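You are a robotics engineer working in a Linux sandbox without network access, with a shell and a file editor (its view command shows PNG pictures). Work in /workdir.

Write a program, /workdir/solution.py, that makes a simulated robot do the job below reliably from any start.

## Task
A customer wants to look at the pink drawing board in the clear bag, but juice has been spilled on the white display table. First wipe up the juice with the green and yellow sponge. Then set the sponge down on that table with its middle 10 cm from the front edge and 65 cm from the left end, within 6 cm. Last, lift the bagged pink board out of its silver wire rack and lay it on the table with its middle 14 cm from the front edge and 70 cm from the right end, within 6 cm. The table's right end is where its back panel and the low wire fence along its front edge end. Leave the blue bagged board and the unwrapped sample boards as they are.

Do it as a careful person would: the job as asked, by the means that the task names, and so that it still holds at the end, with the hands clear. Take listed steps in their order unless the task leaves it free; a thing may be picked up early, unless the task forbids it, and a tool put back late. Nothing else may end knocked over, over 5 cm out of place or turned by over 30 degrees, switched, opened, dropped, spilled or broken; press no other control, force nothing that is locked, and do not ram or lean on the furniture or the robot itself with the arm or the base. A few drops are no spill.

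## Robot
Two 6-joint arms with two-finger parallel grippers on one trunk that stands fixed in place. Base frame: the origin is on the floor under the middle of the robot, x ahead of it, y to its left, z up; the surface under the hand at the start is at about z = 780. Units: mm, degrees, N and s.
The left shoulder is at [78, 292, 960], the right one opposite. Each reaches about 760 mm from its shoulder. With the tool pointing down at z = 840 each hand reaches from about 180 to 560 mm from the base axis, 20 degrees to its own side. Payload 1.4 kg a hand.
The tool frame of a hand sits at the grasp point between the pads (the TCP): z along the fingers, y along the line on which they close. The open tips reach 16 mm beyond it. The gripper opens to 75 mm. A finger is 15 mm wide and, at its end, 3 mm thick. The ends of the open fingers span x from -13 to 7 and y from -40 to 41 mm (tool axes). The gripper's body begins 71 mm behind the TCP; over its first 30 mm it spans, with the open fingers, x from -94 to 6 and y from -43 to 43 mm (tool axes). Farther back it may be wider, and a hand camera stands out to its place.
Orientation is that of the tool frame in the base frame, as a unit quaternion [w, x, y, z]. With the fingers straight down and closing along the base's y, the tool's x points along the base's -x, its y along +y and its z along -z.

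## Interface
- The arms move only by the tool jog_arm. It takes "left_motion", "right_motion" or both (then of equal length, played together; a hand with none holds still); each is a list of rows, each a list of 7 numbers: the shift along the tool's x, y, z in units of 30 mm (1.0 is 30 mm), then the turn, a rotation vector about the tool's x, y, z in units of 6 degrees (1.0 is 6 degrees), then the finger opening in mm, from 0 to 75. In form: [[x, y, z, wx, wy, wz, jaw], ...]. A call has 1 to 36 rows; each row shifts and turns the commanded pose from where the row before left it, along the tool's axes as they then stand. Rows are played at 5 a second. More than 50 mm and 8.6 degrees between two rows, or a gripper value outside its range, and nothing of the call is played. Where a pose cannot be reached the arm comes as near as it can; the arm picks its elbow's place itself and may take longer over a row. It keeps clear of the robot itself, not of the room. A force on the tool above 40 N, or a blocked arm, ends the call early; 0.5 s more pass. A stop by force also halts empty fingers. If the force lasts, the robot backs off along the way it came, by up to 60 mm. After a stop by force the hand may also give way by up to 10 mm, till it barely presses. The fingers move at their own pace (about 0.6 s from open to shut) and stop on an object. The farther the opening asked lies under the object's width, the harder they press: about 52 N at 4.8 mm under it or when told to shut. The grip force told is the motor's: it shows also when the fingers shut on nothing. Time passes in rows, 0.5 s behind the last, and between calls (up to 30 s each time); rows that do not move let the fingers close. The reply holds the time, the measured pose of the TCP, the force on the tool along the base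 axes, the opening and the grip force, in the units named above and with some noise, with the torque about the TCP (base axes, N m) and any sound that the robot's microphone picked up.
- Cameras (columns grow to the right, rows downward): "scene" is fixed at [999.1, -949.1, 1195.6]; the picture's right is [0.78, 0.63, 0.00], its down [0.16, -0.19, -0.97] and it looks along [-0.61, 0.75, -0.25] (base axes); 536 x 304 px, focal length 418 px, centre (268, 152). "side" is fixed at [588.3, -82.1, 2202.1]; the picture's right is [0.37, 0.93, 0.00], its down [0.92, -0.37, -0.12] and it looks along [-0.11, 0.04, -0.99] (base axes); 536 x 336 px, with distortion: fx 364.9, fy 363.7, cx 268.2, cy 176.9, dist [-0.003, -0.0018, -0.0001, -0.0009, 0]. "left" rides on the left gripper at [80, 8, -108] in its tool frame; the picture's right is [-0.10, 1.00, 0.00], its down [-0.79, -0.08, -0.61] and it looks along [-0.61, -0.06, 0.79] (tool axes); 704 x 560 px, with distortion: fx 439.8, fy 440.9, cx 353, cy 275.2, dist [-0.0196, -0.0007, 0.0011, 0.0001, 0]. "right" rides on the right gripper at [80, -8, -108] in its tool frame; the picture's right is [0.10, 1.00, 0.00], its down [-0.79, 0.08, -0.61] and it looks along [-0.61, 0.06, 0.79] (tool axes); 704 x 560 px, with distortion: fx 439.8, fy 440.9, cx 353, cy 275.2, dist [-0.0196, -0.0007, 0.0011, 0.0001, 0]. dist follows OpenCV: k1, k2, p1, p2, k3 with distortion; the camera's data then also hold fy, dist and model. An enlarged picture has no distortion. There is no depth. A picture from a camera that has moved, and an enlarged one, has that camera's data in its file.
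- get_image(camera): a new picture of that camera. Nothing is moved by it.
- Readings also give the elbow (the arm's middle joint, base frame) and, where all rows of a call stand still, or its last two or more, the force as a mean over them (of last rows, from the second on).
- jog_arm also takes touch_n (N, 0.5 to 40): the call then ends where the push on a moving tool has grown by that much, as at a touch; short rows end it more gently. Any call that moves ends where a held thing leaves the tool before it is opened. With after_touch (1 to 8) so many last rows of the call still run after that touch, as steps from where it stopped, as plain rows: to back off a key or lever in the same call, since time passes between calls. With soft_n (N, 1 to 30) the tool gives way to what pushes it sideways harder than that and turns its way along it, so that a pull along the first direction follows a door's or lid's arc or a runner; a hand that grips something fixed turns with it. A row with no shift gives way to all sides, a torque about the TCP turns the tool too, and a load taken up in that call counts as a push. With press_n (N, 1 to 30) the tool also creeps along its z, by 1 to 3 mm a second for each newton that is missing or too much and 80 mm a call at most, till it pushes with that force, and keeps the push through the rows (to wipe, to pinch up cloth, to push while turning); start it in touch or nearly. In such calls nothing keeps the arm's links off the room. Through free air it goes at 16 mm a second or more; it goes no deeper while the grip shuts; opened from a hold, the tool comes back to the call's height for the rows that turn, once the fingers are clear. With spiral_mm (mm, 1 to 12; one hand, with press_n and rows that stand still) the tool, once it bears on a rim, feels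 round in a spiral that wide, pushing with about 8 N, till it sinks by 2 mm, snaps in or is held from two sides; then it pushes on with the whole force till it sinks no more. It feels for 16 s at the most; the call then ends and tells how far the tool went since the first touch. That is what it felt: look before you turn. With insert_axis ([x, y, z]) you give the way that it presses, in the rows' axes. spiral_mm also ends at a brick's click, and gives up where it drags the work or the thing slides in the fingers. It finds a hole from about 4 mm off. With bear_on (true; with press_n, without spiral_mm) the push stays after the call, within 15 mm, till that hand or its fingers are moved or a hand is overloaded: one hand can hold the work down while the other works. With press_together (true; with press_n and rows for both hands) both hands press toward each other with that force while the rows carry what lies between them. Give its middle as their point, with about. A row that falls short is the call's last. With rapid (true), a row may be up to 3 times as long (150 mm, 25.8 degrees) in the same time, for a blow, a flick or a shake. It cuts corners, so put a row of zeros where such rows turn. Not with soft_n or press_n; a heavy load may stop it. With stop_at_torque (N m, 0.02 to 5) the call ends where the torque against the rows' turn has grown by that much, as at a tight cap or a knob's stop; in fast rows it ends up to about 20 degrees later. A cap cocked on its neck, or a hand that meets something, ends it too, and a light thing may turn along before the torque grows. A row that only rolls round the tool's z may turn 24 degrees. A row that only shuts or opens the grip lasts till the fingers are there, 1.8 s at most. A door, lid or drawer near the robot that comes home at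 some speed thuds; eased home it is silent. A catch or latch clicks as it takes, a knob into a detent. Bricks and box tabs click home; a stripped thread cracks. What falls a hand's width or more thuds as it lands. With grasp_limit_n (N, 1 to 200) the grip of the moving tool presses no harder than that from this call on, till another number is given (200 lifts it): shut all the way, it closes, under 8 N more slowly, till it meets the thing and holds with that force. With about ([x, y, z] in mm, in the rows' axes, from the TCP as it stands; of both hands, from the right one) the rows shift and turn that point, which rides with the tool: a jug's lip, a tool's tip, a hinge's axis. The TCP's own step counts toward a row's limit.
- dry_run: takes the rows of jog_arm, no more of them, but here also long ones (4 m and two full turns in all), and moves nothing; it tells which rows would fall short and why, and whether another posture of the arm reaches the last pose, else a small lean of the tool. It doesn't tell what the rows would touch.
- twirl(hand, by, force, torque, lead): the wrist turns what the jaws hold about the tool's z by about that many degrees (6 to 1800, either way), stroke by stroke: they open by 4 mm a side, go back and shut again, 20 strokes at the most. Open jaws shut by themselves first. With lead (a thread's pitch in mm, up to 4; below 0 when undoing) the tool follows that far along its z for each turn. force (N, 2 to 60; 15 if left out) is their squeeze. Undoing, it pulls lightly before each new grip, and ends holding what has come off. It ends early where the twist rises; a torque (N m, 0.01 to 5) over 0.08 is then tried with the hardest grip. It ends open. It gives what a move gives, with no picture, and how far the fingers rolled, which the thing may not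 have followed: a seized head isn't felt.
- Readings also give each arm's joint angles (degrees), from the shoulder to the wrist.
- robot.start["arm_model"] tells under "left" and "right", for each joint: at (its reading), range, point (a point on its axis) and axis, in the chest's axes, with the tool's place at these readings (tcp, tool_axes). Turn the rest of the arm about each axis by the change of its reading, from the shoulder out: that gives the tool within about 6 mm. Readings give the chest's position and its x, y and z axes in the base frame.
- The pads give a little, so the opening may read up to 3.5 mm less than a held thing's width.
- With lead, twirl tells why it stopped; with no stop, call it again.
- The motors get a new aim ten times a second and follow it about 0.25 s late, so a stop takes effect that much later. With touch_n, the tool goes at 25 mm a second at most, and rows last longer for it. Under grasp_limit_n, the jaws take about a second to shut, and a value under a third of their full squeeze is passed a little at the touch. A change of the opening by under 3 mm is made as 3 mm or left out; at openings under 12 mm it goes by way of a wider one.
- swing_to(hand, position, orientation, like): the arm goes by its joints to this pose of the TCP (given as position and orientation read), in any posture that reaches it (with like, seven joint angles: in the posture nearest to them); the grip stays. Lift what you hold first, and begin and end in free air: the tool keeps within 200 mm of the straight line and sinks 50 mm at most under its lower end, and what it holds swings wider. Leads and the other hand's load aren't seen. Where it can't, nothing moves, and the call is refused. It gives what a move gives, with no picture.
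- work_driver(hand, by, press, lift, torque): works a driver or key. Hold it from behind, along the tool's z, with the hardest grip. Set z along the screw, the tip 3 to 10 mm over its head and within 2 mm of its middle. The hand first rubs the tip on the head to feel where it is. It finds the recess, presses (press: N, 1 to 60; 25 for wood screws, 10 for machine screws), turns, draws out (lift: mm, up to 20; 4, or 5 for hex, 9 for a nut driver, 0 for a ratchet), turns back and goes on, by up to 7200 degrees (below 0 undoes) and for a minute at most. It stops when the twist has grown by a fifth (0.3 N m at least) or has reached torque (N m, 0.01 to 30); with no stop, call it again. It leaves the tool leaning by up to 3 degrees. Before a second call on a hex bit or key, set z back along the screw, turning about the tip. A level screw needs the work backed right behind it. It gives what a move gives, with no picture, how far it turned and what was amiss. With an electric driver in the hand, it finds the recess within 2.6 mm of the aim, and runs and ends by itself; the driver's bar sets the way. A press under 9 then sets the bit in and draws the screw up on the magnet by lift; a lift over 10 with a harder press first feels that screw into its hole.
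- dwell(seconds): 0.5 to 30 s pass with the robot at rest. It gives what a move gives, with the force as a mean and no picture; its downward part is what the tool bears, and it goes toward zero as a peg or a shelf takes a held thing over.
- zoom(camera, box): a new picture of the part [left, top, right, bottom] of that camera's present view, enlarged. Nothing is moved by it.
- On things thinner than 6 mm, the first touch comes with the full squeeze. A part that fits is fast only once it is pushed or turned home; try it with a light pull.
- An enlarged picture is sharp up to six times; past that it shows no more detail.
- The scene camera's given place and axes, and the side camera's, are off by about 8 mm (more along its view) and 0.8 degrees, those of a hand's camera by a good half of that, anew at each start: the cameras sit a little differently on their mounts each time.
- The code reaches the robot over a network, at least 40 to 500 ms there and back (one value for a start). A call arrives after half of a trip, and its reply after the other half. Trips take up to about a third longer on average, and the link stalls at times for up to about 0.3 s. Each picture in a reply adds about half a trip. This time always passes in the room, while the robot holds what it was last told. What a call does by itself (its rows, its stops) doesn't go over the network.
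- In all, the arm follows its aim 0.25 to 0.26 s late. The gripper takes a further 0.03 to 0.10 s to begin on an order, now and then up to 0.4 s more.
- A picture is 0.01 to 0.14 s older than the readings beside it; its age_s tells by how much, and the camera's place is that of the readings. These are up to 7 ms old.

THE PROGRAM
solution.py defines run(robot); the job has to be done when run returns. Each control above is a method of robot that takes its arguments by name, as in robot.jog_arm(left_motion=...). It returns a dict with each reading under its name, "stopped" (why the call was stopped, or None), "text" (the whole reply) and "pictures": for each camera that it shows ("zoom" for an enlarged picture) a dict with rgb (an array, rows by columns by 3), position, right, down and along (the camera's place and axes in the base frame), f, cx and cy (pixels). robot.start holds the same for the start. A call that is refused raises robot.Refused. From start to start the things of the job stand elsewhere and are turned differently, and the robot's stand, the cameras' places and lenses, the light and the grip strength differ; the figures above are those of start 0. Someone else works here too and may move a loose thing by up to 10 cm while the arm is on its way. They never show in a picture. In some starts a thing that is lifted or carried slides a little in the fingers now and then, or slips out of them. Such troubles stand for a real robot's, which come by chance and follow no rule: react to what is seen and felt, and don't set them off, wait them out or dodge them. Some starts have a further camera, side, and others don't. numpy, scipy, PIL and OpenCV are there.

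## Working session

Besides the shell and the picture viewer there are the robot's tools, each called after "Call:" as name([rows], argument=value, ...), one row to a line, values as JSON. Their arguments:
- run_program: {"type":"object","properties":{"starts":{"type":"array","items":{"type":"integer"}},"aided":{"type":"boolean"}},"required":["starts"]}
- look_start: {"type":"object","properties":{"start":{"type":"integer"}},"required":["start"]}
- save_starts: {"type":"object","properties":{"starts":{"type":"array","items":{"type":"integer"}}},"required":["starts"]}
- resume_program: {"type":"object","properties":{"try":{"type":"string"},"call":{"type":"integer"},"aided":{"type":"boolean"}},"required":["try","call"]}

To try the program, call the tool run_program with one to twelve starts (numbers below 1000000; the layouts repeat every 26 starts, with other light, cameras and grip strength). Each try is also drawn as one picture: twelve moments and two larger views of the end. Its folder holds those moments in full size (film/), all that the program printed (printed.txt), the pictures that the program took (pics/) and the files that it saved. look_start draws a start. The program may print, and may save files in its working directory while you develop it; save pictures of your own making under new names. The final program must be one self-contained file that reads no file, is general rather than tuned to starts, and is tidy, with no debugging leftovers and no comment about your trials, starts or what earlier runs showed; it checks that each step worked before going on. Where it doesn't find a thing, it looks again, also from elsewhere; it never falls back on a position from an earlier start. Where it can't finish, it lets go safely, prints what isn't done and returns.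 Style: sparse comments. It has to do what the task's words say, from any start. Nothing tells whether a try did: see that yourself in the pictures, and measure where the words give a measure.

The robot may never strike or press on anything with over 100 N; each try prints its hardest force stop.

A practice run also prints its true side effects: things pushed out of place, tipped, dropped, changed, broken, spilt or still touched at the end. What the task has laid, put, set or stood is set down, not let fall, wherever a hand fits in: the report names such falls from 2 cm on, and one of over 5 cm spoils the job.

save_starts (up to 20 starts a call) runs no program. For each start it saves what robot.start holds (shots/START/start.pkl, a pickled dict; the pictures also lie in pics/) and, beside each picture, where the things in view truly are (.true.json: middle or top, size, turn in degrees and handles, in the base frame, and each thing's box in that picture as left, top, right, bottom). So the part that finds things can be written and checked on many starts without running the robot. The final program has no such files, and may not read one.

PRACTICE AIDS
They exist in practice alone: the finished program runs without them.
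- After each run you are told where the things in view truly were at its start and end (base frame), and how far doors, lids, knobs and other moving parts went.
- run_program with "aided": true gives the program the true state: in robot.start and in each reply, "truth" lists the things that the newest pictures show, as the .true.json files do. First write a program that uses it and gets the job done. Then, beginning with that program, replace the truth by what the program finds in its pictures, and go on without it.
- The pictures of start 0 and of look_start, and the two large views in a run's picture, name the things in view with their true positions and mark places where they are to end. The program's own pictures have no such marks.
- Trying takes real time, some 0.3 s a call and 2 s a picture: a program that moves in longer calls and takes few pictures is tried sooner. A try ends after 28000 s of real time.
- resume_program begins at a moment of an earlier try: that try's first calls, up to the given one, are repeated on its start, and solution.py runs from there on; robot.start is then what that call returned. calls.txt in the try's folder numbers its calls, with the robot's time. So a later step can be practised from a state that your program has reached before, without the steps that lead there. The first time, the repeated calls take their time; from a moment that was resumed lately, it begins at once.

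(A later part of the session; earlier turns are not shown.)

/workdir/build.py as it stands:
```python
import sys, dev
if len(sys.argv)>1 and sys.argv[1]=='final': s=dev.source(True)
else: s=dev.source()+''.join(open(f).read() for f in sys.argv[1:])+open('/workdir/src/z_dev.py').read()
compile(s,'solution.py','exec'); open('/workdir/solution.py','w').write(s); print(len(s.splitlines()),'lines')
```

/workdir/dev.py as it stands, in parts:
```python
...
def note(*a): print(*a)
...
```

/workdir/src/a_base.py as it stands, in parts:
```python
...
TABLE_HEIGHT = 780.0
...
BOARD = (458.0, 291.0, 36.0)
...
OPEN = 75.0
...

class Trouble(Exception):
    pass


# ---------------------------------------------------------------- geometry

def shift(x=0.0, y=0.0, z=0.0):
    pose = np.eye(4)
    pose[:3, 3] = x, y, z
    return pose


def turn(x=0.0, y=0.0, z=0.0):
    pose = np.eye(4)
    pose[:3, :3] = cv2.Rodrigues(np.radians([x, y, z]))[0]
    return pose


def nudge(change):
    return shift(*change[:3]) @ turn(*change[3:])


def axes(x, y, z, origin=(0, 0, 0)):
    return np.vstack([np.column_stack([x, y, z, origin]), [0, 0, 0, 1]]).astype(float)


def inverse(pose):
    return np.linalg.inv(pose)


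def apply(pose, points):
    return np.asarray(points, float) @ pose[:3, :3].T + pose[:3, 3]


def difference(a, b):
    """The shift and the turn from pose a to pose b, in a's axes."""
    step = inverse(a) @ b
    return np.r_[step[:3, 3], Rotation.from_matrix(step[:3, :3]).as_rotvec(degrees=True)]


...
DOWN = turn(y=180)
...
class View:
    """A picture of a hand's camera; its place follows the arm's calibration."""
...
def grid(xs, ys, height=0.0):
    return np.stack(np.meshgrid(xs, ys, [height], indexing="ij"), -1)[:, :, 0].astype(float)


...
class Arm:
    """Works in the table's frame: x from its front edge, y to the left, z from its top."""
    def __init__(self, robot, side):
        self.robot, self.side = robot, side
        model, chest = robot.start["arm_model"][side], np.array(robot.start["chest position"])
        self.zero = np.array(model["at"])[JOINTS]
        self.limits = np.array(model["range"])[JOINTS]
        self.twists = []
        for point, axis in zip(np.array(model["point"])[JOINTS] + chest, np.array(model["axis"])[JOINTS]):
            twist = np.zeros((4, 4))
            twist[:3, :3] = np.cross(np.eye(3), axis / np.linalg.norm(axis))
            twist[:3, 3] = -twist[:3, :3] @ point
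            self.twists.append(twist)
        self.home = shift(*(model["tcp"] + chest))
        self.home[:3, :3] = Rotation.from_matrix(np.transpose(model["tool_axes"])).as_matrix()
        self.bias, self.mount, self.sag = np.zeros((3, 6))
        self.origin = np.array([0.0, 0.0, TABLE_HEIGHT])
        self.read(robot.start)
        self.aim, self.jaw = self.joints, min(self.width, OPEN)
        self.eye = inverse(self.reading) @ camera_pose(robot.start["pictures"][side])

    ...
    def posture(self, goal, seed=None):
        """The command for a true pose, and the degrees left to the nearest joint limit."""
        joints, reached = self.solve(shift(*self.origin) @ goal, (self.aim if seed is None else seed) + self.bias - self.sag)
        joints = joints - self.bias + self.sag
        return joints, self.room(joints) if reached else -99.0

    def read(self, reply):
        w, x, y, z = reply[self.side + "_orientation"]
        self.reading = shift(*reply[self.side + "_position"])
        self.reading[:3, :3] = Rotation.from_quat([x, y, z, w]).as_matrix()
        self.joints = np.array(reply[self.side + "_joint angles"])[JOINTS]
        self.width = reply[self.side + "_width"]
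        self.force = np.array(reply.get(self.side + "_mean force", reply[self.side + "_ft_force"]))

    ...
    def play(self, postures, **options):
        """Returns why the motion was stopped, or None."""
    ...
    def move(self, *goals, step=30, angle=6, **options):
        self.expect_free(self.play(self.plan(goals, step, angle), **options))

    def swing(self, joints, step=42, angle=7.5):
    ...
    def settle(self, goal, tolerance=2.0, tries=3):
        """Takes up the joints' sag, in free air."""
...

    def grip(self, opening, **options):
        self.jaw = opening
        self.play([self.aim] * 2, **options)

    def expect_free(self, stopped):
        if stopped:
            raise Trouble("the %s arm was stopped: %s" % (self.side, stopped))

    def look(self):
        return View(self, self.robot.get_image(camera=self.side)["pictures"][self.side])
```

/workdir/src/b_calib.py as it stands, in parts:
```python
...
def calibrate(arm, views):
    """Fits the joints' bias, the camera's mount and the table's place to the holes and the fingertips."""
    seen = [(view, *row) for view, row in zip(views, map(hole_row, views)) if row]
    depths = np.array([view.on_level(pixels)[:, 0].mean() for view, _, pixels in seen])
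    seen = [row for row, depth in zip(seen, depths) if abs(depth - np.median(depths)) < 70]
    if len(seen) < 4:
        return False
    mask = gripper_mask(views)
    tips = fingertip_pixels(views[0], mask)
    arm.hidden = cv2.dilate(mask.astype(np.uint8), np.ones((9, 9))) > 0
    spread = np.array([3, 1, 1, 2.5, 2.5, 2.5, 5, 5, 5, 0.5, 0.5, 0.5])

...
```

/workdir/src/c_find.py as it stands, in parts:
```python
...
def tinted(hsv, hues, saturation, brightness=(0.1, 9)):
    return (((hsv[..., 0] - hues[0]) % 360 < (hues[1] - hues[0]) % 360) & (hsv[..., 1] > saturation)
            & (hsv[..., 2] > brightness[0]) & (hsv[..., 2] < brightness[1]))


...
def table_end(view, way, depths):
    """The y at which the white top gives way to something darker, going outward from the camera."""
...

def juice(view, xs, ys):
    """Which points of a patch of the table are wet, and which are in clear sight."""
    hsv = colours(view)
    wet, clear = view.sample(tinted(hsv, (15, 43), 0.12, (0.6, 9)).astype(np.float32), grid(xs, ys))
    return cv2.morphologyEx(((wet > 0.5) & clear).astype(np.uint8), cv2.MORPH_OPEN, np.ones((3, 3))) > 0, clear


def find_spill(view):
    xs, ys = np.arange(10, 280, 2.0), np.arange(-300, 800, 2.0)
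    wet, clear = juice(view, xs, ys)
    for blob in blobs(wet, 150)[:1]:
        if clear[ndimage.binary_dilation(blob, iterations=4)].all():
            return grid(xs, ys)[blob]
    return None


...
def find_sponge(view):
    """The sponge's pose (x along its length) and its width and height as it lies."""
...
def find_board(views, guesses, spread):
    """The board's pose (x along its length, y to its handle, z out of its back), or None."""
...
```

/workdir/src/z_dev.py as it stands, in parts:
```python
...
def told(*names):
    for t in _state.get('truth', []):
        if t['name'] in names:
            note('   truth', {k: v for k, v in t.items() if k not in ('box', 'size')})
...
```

```bash
cd /workdir && grep -a -n "sponge\|wet" runs/009_start0/dbg.txt | cut -c1-200 | head -24; grep -a "text" runs/*/dbg.txt | cut -d: -f2- | cut -c1-160 | sed 's/^\[[0-9]*\]//' | sort | uniq -c | sort -rn | head
```

```text
29:[36] sponge [(np.float64(1.0), array([ 96., 420.,  16.]), 176, 60.0)]
30:[36]    truth {'name': 'sponge', 'centre': [493.0, 415.0, 796.0], 'corners': [[539.0, 443.0, 783.0], [450.0, 447.0, 783.0], [447.0, 387.0, 783.0], [536.0, 383.0, 809.0]], 'top_z': 812.0}
34:[38] sponge [(np.float64(2.2), array([ 99. , 420.8,  16. ]), 177, 60.0)]
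40:[42] sponge [(np.float64(1.3), array([ 97. , 419.5,  16. ]), 177, 60.0)]
44:[47]    truth {'name': 'sponge', 'centre': [496.0, 416.0, 797.0], 'corners': [[537.0, 446.0, 785.0], [457.0, 450.0, 786.0], [454.0, 386.0, 785.0], [533.0, 382.0, 785.0]], 'top_z': 814.0}
46:[49]    truth {'name': 'sponge', 'centre': [492.0, 415.0, 829.0], 'corners': [[532.0, 445.0, 817.0], [454.0, 449.0, 819.0], [450.0, 384.0, 819.0], [529.0, 380.0, 818.0]], 'top_z': 848.0}
61:[64]    truth {'name': 'sponge', 'centre': [514.0, 241.0, 796.0], 'corners': [[559.0, 265.0, 784.0], [480.0, 280.0, 785.0], [468.0, 217.0, 785.0], [547.0, 203.0, 784.0]], 'top_z': 813.0}
64:[67]    truth {'name': 'sponge', 'centre': [530.0, 96.0, 797.0], 'corners': [[574.0, 122.0, 787.0], [498.0, 135.0, 787.0], [484.0, 73.0, 809.0], [565.0, 60.0, 783.0]], 'top_z': 815.0}
67:[70] wet 0 1.0
71:[74]    truth {'name': 'sponge', 'centre': [532.0, 95.0, 797.0], 'corners': [[576.0, 121.0, 787.0], [499.0, 134.0, 786.0], [486.0, 72.0, 808.0], [567.0, 58.0, 783.0]], 'top_z': 815.0}
74:[77] wet 0 1.0
78:[81]    truth {'name': 'sponge', 'centre': [532.0, 96.0, 797.0], 'corners': [[576.0, 122.0, 787.0], [499.0, 135.0, 786.0], [486.0, 73.0, 808.0], [567.0, 60.0, 783.0]], 'top_z': 815.0}
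81:[84] wet 0 1.0
86:[89]    truth {'name': 'sponge', 'centre': [503.0, 449.0, 796.0], 'corners': [[552.0, 427.0, 797.0], [542.0, 486.0, 783.0], [454.0, 472.0, 783.0], [463.0, 413.0, 783.0]], 'top_z': 812.0}
      1     text ["right hand out of reach, approached as far as the arm can: row 3 (row 3: the arm can't take that pose from this posture; short by 4.0 mm and 2.0 
```

```bash
cd /workdir && python - <<'E'
s=open('src/a_base.py').read()
s=s.replace('''class Trouble(Exception):
    pass
''','''class Trouble(Exception):
    pass


class Slipped(Trouble):
    pass
''')
s=s.replace('''    def look(self):
        return View(self, self.robot.get_image(camera=self.side)["pictures"][self.side])
''','''    def look(self):
        return View(self, self.robot.get_image(camera=self.side)["pictures"][self.side])

    def looks(self, postures, rounds=3):
        """Views from the given postures, then from others beside them."""
        for aside in (0, 8, -8)[:rounds]:
            for joints in postures:
                self.swing(np.add(joints, [aside, -abs(aside) / 2, 0, 0, 0, 0]))
                yield self.look()
''')
s=s.replace('''    def expect_free(self, stopped):
        if stopped:
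''','''    def expect_free(self, stopped):
        if self.jaw == 0 and self.width < self.least_width:
            raise Slipped("the %s hand lost what it held" % self.side)
        if stopped:
''')
s=s.replace('''        self.aim, self.jaw = self.joints, min(self.width, OPEN)
''','''        self.aim, self.jaw, self.least_width = self.joints, min(self.width, OPEN), -OPEN
''')
s=s.replace('''    def grip(self, opening, **options):
        self.jaw = opening
        self.play([self.aim] * 2, **options)
''','''    def grip(self, opening, least_width=-OPEN, **options):
        self.jaw, self.least_width = opening, least_width
        self.play([self.aim] * 3, **options)
''')
open('src/a_base.py','w').write(s)
s=open('src/b_calib.py').read()
s=s.replace('''    seen = [(view, *row) for view, row in zip(views, map(hole_row, views)) if row]
    depths''','''    arm.bias, arm.mount, arm.origin = np.zeros(6), np.zeros(6), np.array([0.0, 0.0, TABLE_HEIGHT])
    seen = [(view, *row) for view, row in zip(views, map(hole_row, views)) if row]
    depths''')
open('src/b_calib.py','w').write(s)
s=open('src/c_find.py').read()
s=s.replace('''def juice(view, xs, ys):''','''def juice(view, xs, ys, saturation):''').replace("tinted(hsv, (15, 43), 0.12, (0.6, 9))","tinted(hsv, (15, 43), saturation, (0.6, 9))").replace("wet, clear = juice(view, xs, ys)\n","wet, clear = juice(view, xs, ys, 0.12)\n")
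open('src/c_find.py','w').write(s)
E
cat > src/d_job.py <<'E'


# ---------------------------------------------------------------- the job

PARK = {"left": (-60, 0, 90, 70, 90, 0), "right": (0, -25, 80, 80, 90, 0)}
SURVEY = {
    "left": [(-60, 30, 50, 70, 90, -10), (-40, 20, 65, 75, 110, -10), (-35, 15, 85, 75, 75, -65),
             (50, 0, 100, 60, 115, -95), (25, 25, 75, 75, 100, 55), (10, 20, 85, 75, 100, -15),
             (0, -10, 90, 80, 90, 0)],
    "right": [(-35, -15, 80, 80, 60, 110), (-25, 0, 55, 82, 90, 0), (25, -30, 75, 75, 75, -100),
              (45, 30, 60, 70, 110, -75), (55, 5, 95, 45, 110, -95), (45, -15, 85, 82, 90, 0),
              (55, 0, 85, 82, 90, 55), (45, 10, 100, 50, 75, 95), (20, 0, 75, 80, 65, 30)],
}
OVER_TABLE = [(0, -10, 90, 80, 90, 0), (45, -10, 60, 80, 115, -110), (20, -10, 90, 80, 90, 0)]
OVER_SPILL = [(45, -15, 85, 82, 90, 0)]
OVER_RACK = [(-35, -15, 80, 80, 60, 110), (35, -10, 85, 80, 135, -110)]
OVER_BOARD = [(45, -10, 60, 80, 115, -110), (20, -10, 65, 80, 100, -110)]
TURNING_OVER = (20, -12, 70, 50, 105, 10)
LAYING = (60, 30, 95, 0, 140, -55)

FACE_UP = axes([0, -1, 0], [-1, 0, 0], [0, 0, -1])
EDGE_ON = axes([1, 0, 0], [0, 0, 1], [0, -1, 0])
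HANDLE = shift(-8, 118) @ EDGE_ON


def leaning(heading, lean):
    """The tool leaning outward from straight down, with its camera on the near side."""
    return turn(z=heading) @ turn(y=-lean) @ DOWN


def racked(lean):
    """A board that leans towards the robot, handle up."""
    return turn(y=-lean) @ axes([0, 1, 0], [0, 0, 1], [1, 0, 0])


def lying(x, y, tilt=0.0):
    """A board face up, with its handle side raised about its far edge."""
    return shift(x + BOARD[1] / 2, y) @ turn(y=tilt) @ shift(-BOARD[1] / 2, 0, BOARD[2] / 2) @ FACE_UP


def sidelong(x, y, z, pitch):
    """The tool pointing ahead and down, one finger above the other."""
    return shift(x, y, z) @ turn(y=pitch) @ FACE_UP @ EDGE_ON


def heading_of(pose):
    return np.degrees(np.arctan2(pose[1, 0], pose[0, 0]))


def first(results, missing):
    for result in results:
        if result is not None:
            return result
    raise Trouble(missing + " was not found")


def raise_hand(arm):
    arm.jaw = OPEN
    place = shift(*arm.pose[:3, 3])
    if place[2, 3] < 170:
        arm.move(shift(40, 0, 60) @ place @ leaning(0, 15), shift(20, 0, 240) @ place @ leaning(0, 35))
    arm.swing(np.r_[arm.joints[0], PARK[arm.side][1:]])
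    arm.swing(PARK[arm.side])


def survey(arm, way, depths):
    """Calibrates the arm on the table's front edge and returns the y of the table's end on its side."""
    postures, views = SURVEY[arm.side], []
    for view in arm.looks(postures):
        views.append(view)
        if len(views) % len(postures) == 0 and calibrate(arm, views):
            outward = views[0::len(postures)] + views[1::len(postures)]
            ends = np.sort([end for end in (table_end(view, way, depths) for view in outward) if end is not None])
            note(arm.side, 'ends', ends)  #DBG
            if len(ends) > 1 and np.diff(ends).min() < 25:
                return ends[np.diff(ends).argmin():][:2].mean()
    raise Trouble("the table's front edge and %s end were not found" % arm.side)


class Job:
    def __init__(self, robot):
        self.left, self.right = Arm(robot, "left"), Arm(robot, "right")
        self.sponge_depth = None

    def measure_table(self):
        raise_hand(self.right)
        raise_hand(self.left)
        self.board_goal = np.array([140.0, survey(self.right, -1, (400, 740)) + 700])
        self.right.swing(PARK["right"])
        self.sponge_goal = np.array([100.0, survey(self.left, 1, (45, 200)) - 650])
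        note('goals', self.sponge_goal, self.board_goal)  #DBG

    # ------------------------------------------------------------ sponge

    def look_for_sponge(self):
        return first(map(find_sponge, self.left.looks(OVER_TABLE)), "the sponge")

    def sponge_grasp(self, pose, height):
        """The grasp across the sponge that suits the wrist best, and the posture over it."""
        options = []
        for heading in (heading_of(pose), heading_of(pose) + 180):
            grasp = shift(*pose[:2, 3], height - 7) @ leaning(heading, 20)
            low, room = self.left.posture(grasp, np.array([0, 45, 65, 70, 90, 0.0]))
            high, more_room = self.left.posture(grasp @ shift(z=-110), low)
            options.append((min(room, more_room, 10) - abs(low[5]) / 100, grasp, high))
        room, grasp, high = max(options, key=lambda option: option[0])
        if room < 0:
            raise Trouble("the sponge is out of reach")
        return grasp, high

    def reach_sponge(self, sponge):
        """Brings the open fingers round the sponge; False if it is no longer where it was seen."""
        arm = self.left
        grasp, hover = self.sponge_grasp(*sponge[::2])
        arm.swing(hover)
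        for back in (45, 0):
            sponge = find_sponge(arm.look())
            told('sponge')  #DBG
            if sponge is None:
                break
            seen, grasp = grasp, self.sponge_grasp(*sponge[::2])[0]
            change = np.abs(difference(seen, grasp))
            if change[:3].max() > 25 or change[3:].max() > 20:
                break
            arm.move(grasp @ shift(z=-back), step=15)
            if back == 0:
                self.sponge_depth = grasp[2, 3]
                return True
            arm.settle(arm.target)
        arm.sag = np.zeros(6)
        arm.swing(hover)
        return False

    def pick_up_sponge(self):
        arm = self.left
        for _ in range(6):
            if self.reach_sponge(self.look_for_sponge()):
                arm.grip(0, least_width=8, grasp_limit_n=20)
                arm.grip(0, least_width=8)
                arm.sag = np.zeros(6)
                arm.move(shift(z=30) @ arm.target, step=15)
                return
        raise Trouble("the sponge could not be picked up")

    def release_sponge(self):
        arm = self.left
        arm.grip(OPEN)
        arm.move(shift(z=90) @ arm.target)
        self.sponge_depth = None

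    def with_sponge(self, action):
        """Does something with the sponge in hand, picking it up again if it slips."""
        for _ in range(6):
            try:
                if self.sponge_depth is None:
                    self.pick_up_sponge()
                return action()
            except Slipped:
                note('SLIPPED sponge')  #DBG
                self.release_sponge()
        raise Trouble("the sponge keeps slipping")

    def sponge_at(self, x, y, lift):
        return shift(x, y, self.sponge_depth + lift) @ leaning(-5, 20)

    def strokes(self, wet):
        low, high = wet.min(0), wet.max(0)
        lanes = np.linspace(low[0] + 5, high[0] - 25, int((high[0] - low[0]) / 25) + 2)
        for x in np.clip(lanes, 50, 215):
            self.left.move(self.sponge_at(x, high[1] + 50, 30))
            self.left.move(self.sponge_at(x, high[1] + 50, -20), self.sponge_at(x, low[1] - 35, -20),
                           self.sponge_at(x, low[1] - 35, 30), step=15)
        self.left.move(self.sponge_at(*self.sponge_goal, 30))

    def juice_left(self, wet):
        """The points that are still wet in and round a patch."""
        xs = np.arange(max(wet[:, 0].min() - 50, 5), min(wet[:, 0].max() + 50, 280), 2.0)
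        ys = np.arange(wet[:, 1].min() - 90, wet[:, 1].max() + 60, 2.0)
        for view in self.right.looks(OVER_SPILL):
            left_over, clear = juice(view, xs, ys, 0.08)
            note('wet', left_over.sum() * 4, clear.mean())  #DBG
            if clear.mean() > 0.9:
                self.right.swing(PARK["right"])
                return grid(xs, ys)[left_over]
        raise Trouble("the wiped patch could not be seen")

    def wipe(self):
        spill = wet = first(map(find_spill, self.left.looks(OVER_TABLE)), "the spill")
        note('spill', wet.min(0), wet.max(0))  #DBG
        for _ in range(4):
            self.with_sponge(lambda: self.strokes(wet))
            wet = self.juice_left(spill)
            if len(wet) < 25:
                return
        raise Trouble("some juice is left")

    def set_sponge_down(self):
        aim = self.sponge_goal.copy()
        for _ in range(4):
            self.with_sponge(lambda: self.left.move(self.sponge_at(*aim, 30), self.sponge_at(*aim, -2), step=12))
            self.release_sponge()
            miss = self.look_for_sponge()[0][:2, 3] - self.sponge_goal
            told('sponge')  #DBG
            if np.linalg.norm(miss) < 25:
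                return
        raise Trouble("the sponge does not stay in its place")

    # ------------------------------------------------------------ board

    def look_in_rack(self):
        guesses = [shift(x, y) @ racked(lean) @ shift(0, BOARD[1] / 2, BOARD[2] / 2)
                   for x in range(40, 240, 15) for y in range(-620, -200, 20) for lean in range(15, 55, 10)]
        for view in self.right.looks(OVER_RACK):
            pose = find_board([view], guesses, [30, 30, 30, 10, 10, 10])
            told('bagged drawing board', 'three-hoop board rack')  #DBG
            if pose is not None:
                return view, pose
        raise Trouble("the bagged board was not found in its rack")

    def reach_board(self):
        """Brings the open fingers round the board's handle; None if it is no longer where it was seen."""
        arm = self.right
        overview, board = self.look_in_rack()
        hover, room = arm.posture(board @ HANDLE @ shift(z=-130), np.array([-45, -15, 100, 65, 65, 50.0]))
        if room < 1:
            raise Trouble("the board is out of reach")
        arm.swing(hover)
        for back in (70, 0):
            board = find_board([overview, arm.look()], [board], [15, 15, 15, 5, 5, 5])
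            told('bagged drawing board')  #DBG
            if board is None:
                break
            arm.move(board @ HANDLE @ shift(z=-back), step=15)
            if back == 0:
                return board
            arm.settle(arm.target)
        arm.sag = np.zeros(6)
        arm.swing(hover)
        return None

    def lift_board(self):
        arm = self.right
        board = first((self.reach_board() for _ in range(4)), "a steady hold on the board")
        arm.grip(0, least_width=20, grasp_limit_n=200)
        arm.sag = np.zeros(6)
        grasp = board @ HANDLE
        # the aim leads the hand, which sags under the load
        for step, lean in (((22, 10, 70), 5), ((25, 35, 170), 8), ((0, 55, 235), 24)):
            arm.move(shift(*grasp[:3, 3] + step) @ turn(y=-lean) @ shift(*-grasp[:3, 3]) @ grasp, step=15)
            arm.look(); told('bagged drawing board', 'three-hoop board rack')  #DBG

    def look_at_board(self, guesses, spread):
        return first((find_board([view], guesses, spread) for view in self.left.looks(OVER_BOARD)), "the board")

    def lower_board(self):
        """Lays the board with its handle over the front edge, which leaves room for the lower finger."""
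        arm, x, y = self.right, 95, self.board_goal[1] + 25
        arm.swing(TURNING_OVER, step=25, angle=5)
        self.left.look(); told('bagged drawing board')  #DBG
        arm.swing(arm.posture(shift(-10, 0, 130) @ lying(x, y, 20) @ HANDLE, np.array(LAYING, float))[0], step=25, angle=5)
        slides = [arm.pose @ nudge([u, 0, v, 0, angle, 0]) @ inverse(HANDLE)
                  for u in range(-90, 91, 15) for v in (0, 20) for angle in range(-40, 41, 10)]
        held = inverse(self.look_at_board(slides, [20, 20, 10, 3, 3, 10])) @ arm.pose
        told('bagged drawing board')  #DBG
        note('held', difference(HANDLE, held))  #DBG
        held = shift(*held[:2, 3]) @ turn(z=heading_of(held)) @ EDGE_ON
        arm.move(shift(z=30) @ lying(x, y, 20) @ held, step=15)
        arm.move(lying(x, y, 16) @ held, step=8)
        # a slack grip lets the board pivot flat between the fingers
        arm.grip(0, grasp_limit_n=4)
        arm.move(*(pivoted(lying(x, y, tilt) @ held, slack) for tilt, slack in ((10, 8), (5, 17), (0, 26))), step=8)
        self.left.look(); told('bagged drawing board')  #DBG
        arm.grip(OPEN)
        arm.move(shift(-33, 0, 18) @ pivoted(arm.target, 21), step=8, angle=4)
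        arm.move(shift(-10, 0, 40) @ pivoted(arm.target, 8), step=15)

    def slide_board_in(self):
        arm, goal = self.right, self.board_goal[0] - 8
        guesses = [lying(x, self.board_goal[1] + y) @ turn(z=yaw)
                   for x in range(50, 200, 15) for y in range(-100, 150, 15) for yaw in range(-30, 31, 10)]
        board = self.look_at_board(guesses, [20, 20, 5, 3, 3, 10])
        told('bagged drawing board', 'header card')  #DBG
        x, y = apply(board, [0, BOARD[1] / 2, 0])[:2]
        arm.grip(0, grasp_limit_n=20)
        arm.move(sidelong(x - 25, y, 75, 55), sidelong(x - 25, y, 33, 55), step=15)
        arm.settle(arm.target)
        x -= 9
        for _ in range(4):
            if board[0, 3] > goal - 4:
                break
            x += goal - board[0, 3]
            arm.move(sidelong(x, y, 33, 55), step=6)
            board = self.look_at_board([board], [20, 20, 5, 3, 3, 10])
            told('bagged drawing board')  #DBG
        arm.sag = np.zeros(6)
        arm.move(sidelong(x - 35, y, 50, 55), sidelong(x - 35, y, 180, 55))
        arm.swing(TURNING_OVER)
        board = self.look_at_board([board], [20, 20, 5, 3, 3, 10])
        told('bagged drawing board', 'header card', 'sponge')  #DBG
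        if np.linalg.norm(board[:2, 3] - self.board_goal) > 50:
            raise Trouble("the board lies off its place")

    def lay_board(self):
        self.left.swing(OVER_BOARD[0])
        self.lift_board()
        self.lower_board()
        self.slide_board_in()


def pivoted(pose, angle):
    """The pose pitched down about its own point."""
    return shift(*pose[:3, 3]) @ turn(y=angle) @ shift(*-pose[:3, 3]) @ pose


def run(robot):
    job = Job(robot)
    job.measure_table()
    job.wipe()
    job.set_sponge_down()
    job.lay_board()
E
python build.py
```

```text
906 lines
```

Call:
run_program(starts=[0,4], aided=true)

```text
start 0: the program ran to its end; ended at 185 s after 113 calls; force stops 0; side effects: none; picture: runs/013_start0/film.png
truly, at the start (base frame, mm): sponge middle [493.0, 415.0, 796.0]; display table front top [535.0, 400.0, 780.0], turned -90.0 degrees; bagged drawing board middle [418.0, -422.0, 908.0], turned -90.0 degrees; three-hoop board rack middle [583.0, -466.0, 864.0], turned -90.0 degrees; header card middle [421.0, -674.0, 922.0], turned to 14.2 degrees (shut 0.0, open 90.0); small gift box lid middle [770.0, -25.0, 848.0], turned -86.0 degrees; small gift box middle [770.0, -25.0, 819.0], turned -86.0 degrees; carded letter set middle [406.0, -108.0, 524.0], turned -90.0 degrees; carded letter set middle [393.0, -104.0, 524.0], turned -90.0 degrees; carded letter set middle [381.0, -100.0, 524.0], turned -90.0 degrees; carded letter set middle [368.0, -108.0, 524.0], turned -90.0 degrees; carded blue doodle pad middle [480.0, -528.0, 527.0], turned -126.0 degrees; carded letter set middle [356.0, -104.0, 524.0], turned -90.0 degrees; carded blue doodle pad middle [411.0, -514.0, 527.0], turned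 -126.0 degrees; carded letter set middle [343.0, -100.0, 524.0], turned -90.0 degrees
truly, at the end (base frame, mm): sponge middle [501.0, 451.0, 796.0]; display table front top [535.0, 400.0, 780.0], turned -90.0 degrees; bagged drawing board middle [530.0, 40.0, 798.0], turned 93.0 degrees
truly, parts that move: header card turns from 0 (shut) to 90 (open) degrees: 14.2 at the start, -70.3 to 14.4 on the way, 0.8 at the end; eraser slider slides from 0 (shut) to 250 (open) mm: 0 at the start, 0 to 0 on the way, 0 at the end; doodle pad slider slides from 0 (shut) to 126 (open) mm: 0 at the start, 0 to 0 on the way, 0 at the end; eighth counting bead slides from 0 (shut) to 49 (open) mm: 0 at the start, 0 to 0 on the way, 0 at the end

start 4: the program ran to its end; ended at 195 s after 114 calls; force stops 0; side effects: none; picture: runs/013_start4/film.png
truly, at the start (base frame, mm): sponge middle [472.0, 240.0, 796.0]; display table front top [535.0, 350.0, 780.0], turned -90.0 degrees; bagged drawing board middle [418.0, -472.0, 908.0], turned -90.0 degrees
truly, at the end (base frame, mm): sponge middle [501.0, 397.0, 796.0]; display table front top [535.0, 350.0, 780.0], turned -90.0 degrees; bagged drawing board middle [528.0, -17.0, 798.0], turned 93.0 degrees
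truly, parts that move: header card turns from 0 (shut) to 90 (open) degrees: 14.2 at the start, -64.8 to 38.4 on the way, 0.8 at the end; eraser slider slides from 0 (shut) to 250 (open) mm: 0 at the start, 0 to 0 on the way, 0 at the end; doodle pad slider slides from 0 (shut) to 126 (open) mm: 0 at the start, 0 to 0 on the way, 0 at the end; red car's rear wheels turns from 0 (shut) to 360 (open) degrees: -0 at the start, -0 to -0 on the way, -0 at the end; eighth counting bead slides from 0 (shut) to 49 (open) mm: 0 at the start, 0 to 0 on the way, 0 at the end
```

View /workdir/runs/013_start0/film.png

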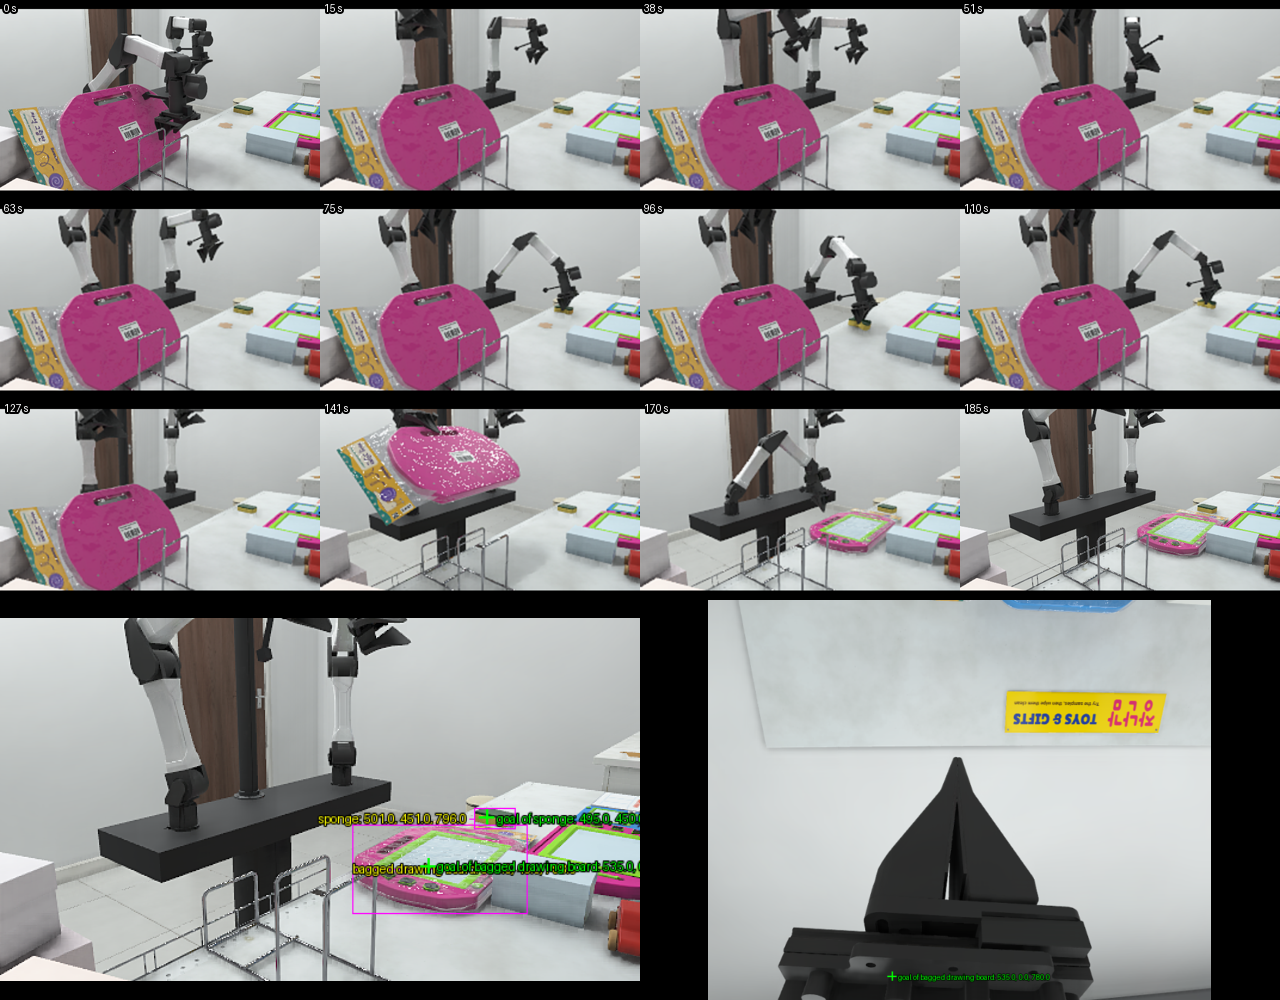

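```bash
cd /workdir && cat > dbg.sh <<'E'
#!/bin/bash
# dbg.sh run from-pattern
sed -n "/$2/,\$p" runs/$1/dbg.txt | sed -E "s/'name': //; s/bagged drawing //; s/'centre': //; s/\.0([],])/\1/g; s/np.float64//g; s/, 'corners.*//; s/, 'moves.*'now'//; s/, 'shut_open.*//; s/ +/ /g; s/\[ /[/g; s/ q \[[^]]*\]//; s/ \{\}//" | cut -c1-${3:-150}
E
chmod +x dbg.sh; ./dbg.sh 013_start0 "left ends"
```

```text
[38] left ends [1106.3 1107.3]
[38] goals [100. 456.8] [140. 9.8]
[39] left play 1 p [-85.3 308.9 300.4] err [-2.2 1.1 0.9 -0. -0.2 0.7] F [2.5 -0.4 2.1] w 75.0 
[40] spill [80. 118. 0.] [152. 198. 0.]
[41] left play 1 p [-85.6 308.9 299.9] err [-1.8 1. 1.2 -0. -0.1 0.7] F [2.5 -0.8 2. ] w 75.0 
[42] sponge [((1.0), array([95.9, 419.9, 16. ]), 176, 60.0)]
[43] left play 7 p [60. 422.3 133.6] err [-3.4 -0.1 -4.4 -0.6 -0.5 0.2] F [-3.8 -2.5 1.2] w 75.0 
[44] sponge [((2.2), array([98.9, 420.6, 16. ]), 178, 60.0)]
[44] truth {'sponge', [493, 415, 796]
[45] left play 5 p [83.8 423.5 72. ] err [-1.8 2.3 -4.4 -0.3 -0.4 0.3] F [-4.2 -1.3 0.8] w 75.0 
[46] left play 1 p [83.9 422.2 67.2] err [-0.3 1. 0.2 -0.1 -0. -0.4] F [2.8 1.3 1.3] w 75.0 
[47] sponge [((1.4), array([97.6, 419.3, 16. ]), 177, 60.0)]
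[47] truth {'sponge', [493, 415, 796]
[48] left play 3 p [94.3 418.9 21.8] err [4.2 -0.6 1.9 0.1 0.7 -0.5] F [-5.7 -1.7 1.2] w 75.0 
[49] left play 3 {'grasp_limit_n': 20} p [99.2 419.2 24.7] err [-1.3 0. 0.8 0. 0. -0.4] F [-1.1 0.2 1.4] w 27.0 
[50] left play 3 p [99.2 419.2 24.7] err [-1.3 0. 0.8 0. 0. -0.4] F [-1.8 -0.2 2.5] w 24.9 
[51] left play 2 p [93.8 417.7 41. ] err [6. 0.8 7.6 0.2 0.8 -0.2] F [-0.5 -0.3 -2.2] w 23.1 
[52] left play 6 p [83.4 248. 48.2] err [3.8 -0.1 5.8 0.3 0.8 -0.3] F [2.1 0.3 -1.9] w 23.1 
[53] left play 20 p [83.1 87.9 43.5] err [6.1 4.7 10. -0.8 1.1 0.2] F [-1. -0.4 -2.9] w 23.1 
[54] left play 6 p [99.1 247.2 51.2] err [1.1 -0.8 3.6 -0.5 0.8 -0.1] F [5.7 -1. -0.6] w 23.1 
[55] left play 20 p [98. 88.2 42.7] err [5.6 5.1 11. -1.1 1.1 0.1] F [-0.8 0.7 -3.2] w 23.1 
[56] left play 6 p [112.7 246.5 48.4] err [2.4 -1.6 6.2 -0.3 1. 0.1] F [6.8 -1.1 -1.1] w 23.1 
[57] left play 19 p [110.7 88.8 40.5] err [7.6 5.6 12.7 -1.2 1.2 0.3] F [-0.7 1.2 -3. ] w 23.1 
[58] left play 6 p [126.5 246. 48.5] err [2.5 -2. 6. -0.3 0.9 -0.2] F [-0.6 0.2 -1.2] w 23.1 
[59] left play 20 p [125.5 86.7 42.1] err [6.1 3.5 11.5 -0.9 1. 0.3] F [-1.5 2. -2.6] w 23.1 
[60] left play 13 p [100.3 454.4 55.4] err [-0.6 -2.3 -0.2 -0.5 -0.2 -0.2] F [-6.8 -3.4 0. ] w 23.1 
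[61] right play 7 p [-166.9 -129. 343. ] err [0.2 -0.6 -0.2 -0.2 -0.6 -0. ] F [-1.6 -2.1 -4.3] w 75.0 
[62] wet 0 1.0
[63] right play 7 p [-115.6 -298.8 405.7] err [2.7 -2.4 2.6 -0. 0.8 0.2] F [0.3 1.2 -2.9] w 75.0 
[64] left play 4 p [104.7 457. 30.8] err [-7.1 0.7 -5.7 -0.7 -0.7 -0.1] F [0.6 -1. 1.8] w 23.1 
[65] left play 3 p [104.1 456.9 27.7] err [-5.4 0.5 -3. -0.7 -0.5 0.1] F [0.5 -0.1 1.5] w 75.0 
[66] left play 4 p [99.7 454.7 102.9] err [3.6 -2.1 9.4 0.2 1. -0.2] F [5.1 2.2 -1.7] w 75.0 
[67] left play 8 p [-83.3 307.2 298.9] err [-3.7 -0.6 2.8 0.1 -0.3 0.3] F [1.4 1.8 0. ] w 75.0 
[68] sponge [((0.9), array([104.3, 454.8, 16. ]), 173, 60.0), ((0.9), array([104.3, 454.8, 16. ]), 173, 60.0)]
[68] truth {'sponge', [501, 451, 796]
[69] left play 21 p [-48.4 171.6 522.4] err [-1.3 -1.6 4.1 0.2 -0.4 -0.2] F [-0.4 2. -3.8] w 75.0 
[70] right play 20 p [-39.6 -359. 443.4] err [0.1 -1.7 -2.8 -0.5 -0.1 -0.6] F [-0.1 3.2 -2. ] w 75.0 
[71] board [24.1 -419.9 126.8] axes [0.3 57.3 -0.1] [45.5 -0.2 34.8] misfit 0.9 score 0.64
[71] truth {'board', [418, -422, 908], 'yaw': -90, 'tilt': 128, 'foot_top_z': [782, 1033]}
[72] right play 7 p [-126.6 -427.7 322.8] err [-1.2 -0.3 0.7 0.4 0.4 0.4] F [1.3 -1.2 3.9] w 75.0 
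[73] board [23.9 -419.9 127.6] axes [0.2 57.3 0.2] [45.5 -0.3 34.8] misfit 1.0 score 0.66
[73] truth {'board', [418, -422, 908], 'yaw': -90, 'tilt': 128, 'foot_top_z': [782, 1033]}
[74] right play 4 p [-91.8 -427.1 281. ] err [0.8 1.2 -4.2 -0.7 -0. -0.5] F [-1.2 1.4 1.7] w 75.0 
[75] right play 1 p [-90.7 -428.5 275.1] err [-0.6 -1.5 1.2 0.3 0.2 0.2] F [-1. -0.4 0.1] w 75.0 
[76] right play 1 p [-90. -427.9 275.3] err [-0. -0.9 1.5 0.2 0.2 0.1] F [-1.2 -0.9 0.5] w 75.0 
[77] board [23.9 -419.9 128. ] axes [0.2 57.3 0.1] [45.6 -0.2 34.7] misfit 0.9 score 0.65
[77] truth {'board', [418, -422, 908], 'yaw': -90, 'tilt': 128, 'foot_top_z': [782, 1033]}
[78] right play 5 p [-46.7 -426.7 223.3] err [1.1 1.7 -0.6 -0.2 0.4 -0.2] F [-0.2 -1. 2.2] w 75.0 
[79] right play 3 {'grasp_limit_n': 200} p [-46.2 -427.6 221.7] err [0.2 1.1 0.9 -0.1 0. -0. ] F [-0.1 -1.4 1.9] w 35.4 
[80] right play 6 p [-39.7 -418.6 265.2] err [-0.9 -28.3 10.3 6.3 -0.2 1.3] F [-3.4 2.5 -9.2] w 35.4 
[81] truth {'board', [420, -413, 949], 'yaw': -91, 'tilt': 127, 'foot_top_z': [818, 1080]}
[81] truth {'three-hoop board rack', [581, -465, 864], 'yaw': -90, 'tilt': 0, 'foot_top_z': [780, 949]}
[82] right play 7 p [-33.8 -394.7 366.7] err [-2. -25.7 9.7 6.4 0. 1.3] F [-1.4 -0.3 -3.9] w 35.4 
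[83] truth {'board', [429, -388, 1054], 'yaw': -91, 'tilt': 130, 'foot_top_z': [926, 1182]}
[83] truth {'three-hoop board rack', [581, -465, 864], 'yaw': -90, 'tilt': 0, 'foot_top_z': [780, 949]}
[84] right play 5 p [-54.8 -377.3 425.7] err [-4.7 -30.7 8.7 7.7 -0.8 3. ] F [1.8 -0.9 -0.3] w 35.4 
[85] truth {'board', [429, -370, 1135], 'yaw': -92, 'tilt': 144, 'foot_top_z': [1026, 1244]}
[86] right play 19 p [-0.3 -208.8 455.7] err [51.6 -6.4 1.7 0.9 11.1 -2.5] F [-1.7 -2.8 -10.6] w 35.4 
[87] truth {'board', [487, -203, 1168], 'yaw': -2, 'tilt': 93, 'foot_top_z': [897, 1440]}
[88] right play 21 p [-18.5 46.7 209.8] err [-3.9 28.2 2.2 -6.1 -2.8 -3. ] F [-0.1 0.6 -2.6] w 35.4 
[89] left play 1 p [-48.8 171.3 523.5] err [-1. -0.8 3.2 0. -0.4 -0.3] F [0.4 1. -1.8] w 75.0 
[90] board [91.3 43.2 158.3] axes [4.8 -57.1 0.6] [-25.4 -2.7 -51.3] misfit 3.7 score 0.76
[90] truth {'board', [486, 40, 934], 'yaw': 94, 'tilt': 26, 'foot_top_z': [844, 1024]}
[90] held [-4.2 2.4 -2.7 0.3 1.4 -0.5]
[91] right play 7 p [-9.4 56.2 124.2] err [-9.2 14.9 -1.1 -3.5 -3.6 -0.3] F [-0.9 1.3 0.6] w 35.4 
[92] right play 6 p [-14.1 55.5 93.6] err [-8.4 -1.8 -4.5 -0.5 -1.7 0.7] F [-1.8 1.6 2.9] w 35.4 
[93] right play 3 {'grasp_limit_n': 4} p [-14.8 53.7 90.8] err [-6.6 1.1 -4.4 -0.5 -1.7 0.5] F [-0.9 0.4 1.2] w 35.4 
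[94] right play 10 p [-25.9 45.5 30.7] err [1.6 -11.4 -5.7 2.9 1. 0.4] F [0.4 4.3 0.2] w 48.3 
[95] truth {'board', [494, 39, 803], 'yaw': 92, 'tilt': 2, 'foot_top_z': [780, 826]}
[96] right play 3 p [-27.8 47.5 21.9] err [-0.4 -2.6 -3.6 0.7 -0. -0.2] F [-1.1 -2.1 1.2] w 75.0 
[97] right play 6 p [-61.3 44.4 29.3] err [2.5 6.5 3.2 0.2 0.5 -0.9] F [-0.5 -3.8 -1.6] w 75.0 
[98] right play 3 p [-70.2 45.4 70.1] err [1.5 4.6 4. 0.2 0.8 -1.2] F [-0.4 -1.1 -2. ] w 75.0 
[99] left play 1 p [-48.9 171.4 524. ] err [-0.7 -0.6 2.8 -0.1 -0.3 -0.3] F [0.1 1. -1.1] w 75.0 
[100] board [93.2 43.2 31.1] axes [2.8 -57.2 -2.9] [0.6 3. -57.2] misfit 1.1 score 0.93
[100] truth {'board', [493, 37, 798], 'yaw': 92, 'tilt': 0, 'foot_top_z': [780, 816]}
[100] truth {'header card', [477, 290, 794]: 0.8
[101] right play 3 {'grasp_limit_n': 20} p [-70.6 46.7 71.9] err [0.3 3.9 2.3 0.1 0.3 -0.6] F [0.8 3.6 -1.1] w 0.0 
[102] right play 4 p [-76.7 38.4 38.4] err [-2.2 -3.4 -4.2 0.6 -0.4 0.2] F [-1.4 -4.2 3.1] w 0.0 
[103] right play 1 p [-76.9 36.2 32.8] err [-0.1 -0.1 0.2 0.4 -0. 0.1] F [0.1 0. 1.2] w 0.0 
[104] right play 10 p [-28.8 33.6 29.4] err [2.6 7.4 -0.8 -0.8 0.2 -0.5] F [-4.1 -3.6 2.3] w 0.0 
[105] left play 1 p [-48.9 171.4 524. ] err [-0.7 -0.6 2.8 -0.1 -0.3 -0.3] F [0.1 0.5 -1.3] w 75.0 
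[106] board [123.7 46.1 29. ] axes [3.3 -57.2 -2.4] [0.3 2.4 -57.2] misfit 1.0 score 0.92
[106] truth {'board', [522, 40, 798], 'yaw': 92, 'tilt': 0, 'foot_top_z': [780, 816]}
[107] right play 2 p [-20.9 33.8 29.9] err [2.3 7.4 -1.5 -0.8 0.1 -0.5] F [-3.1 -3.5 1.4] w 0.0 
[108] left play 1 p [-48.9 171.4 524. ] err [-0.7 -0.6 2.8 -0.1 -0.3 -0.3] F [0. 0.9 -0.8] w 75.0 
[109] board [131.7 47.1 27.9] axes [3.5 -57.2 -2.1] [0.1 2.1 -57.3] misfit 1.1 score 0.9
[109] truth {'board', [530, 40, 798], 'yaw': 93, 'tilt': 0, 'foot_top_z': [780, 816]}
[110] right play 7 p [-50.4 36.2 171.4] err [-0. 6.1 6.2 -0.7 0.4 -1.1] F [1. -1.7 -2.4] w 0.0 
[111] right play 14 p [13.1 -207.3 500.5] err [5.2 -0.7 1.2 0.1 0.7 -0.7] F [-1.1 0.5 -3.5] w 0.0 
[112] left play 1 p [-49. 171.4 524.6] err [-0.4 -0.3 2.4 -0.1 -0.3 -0.3] F [0.2 0.6 -1.1] w 75.0 
[113] board [131.9 47.3 27.2] axes [3.5 -57.2 -1.9] [0.3 2. -57.3] misfit 1.1 score 0.9
[113] truth {'sponge', [501, 451, 796]
[113] truth {'board', [530, 40, 798], 'yaw': 93, 'tilt': 0, 'foot_top_z': [780, 816]}
[113] cpu 4.07616913
```

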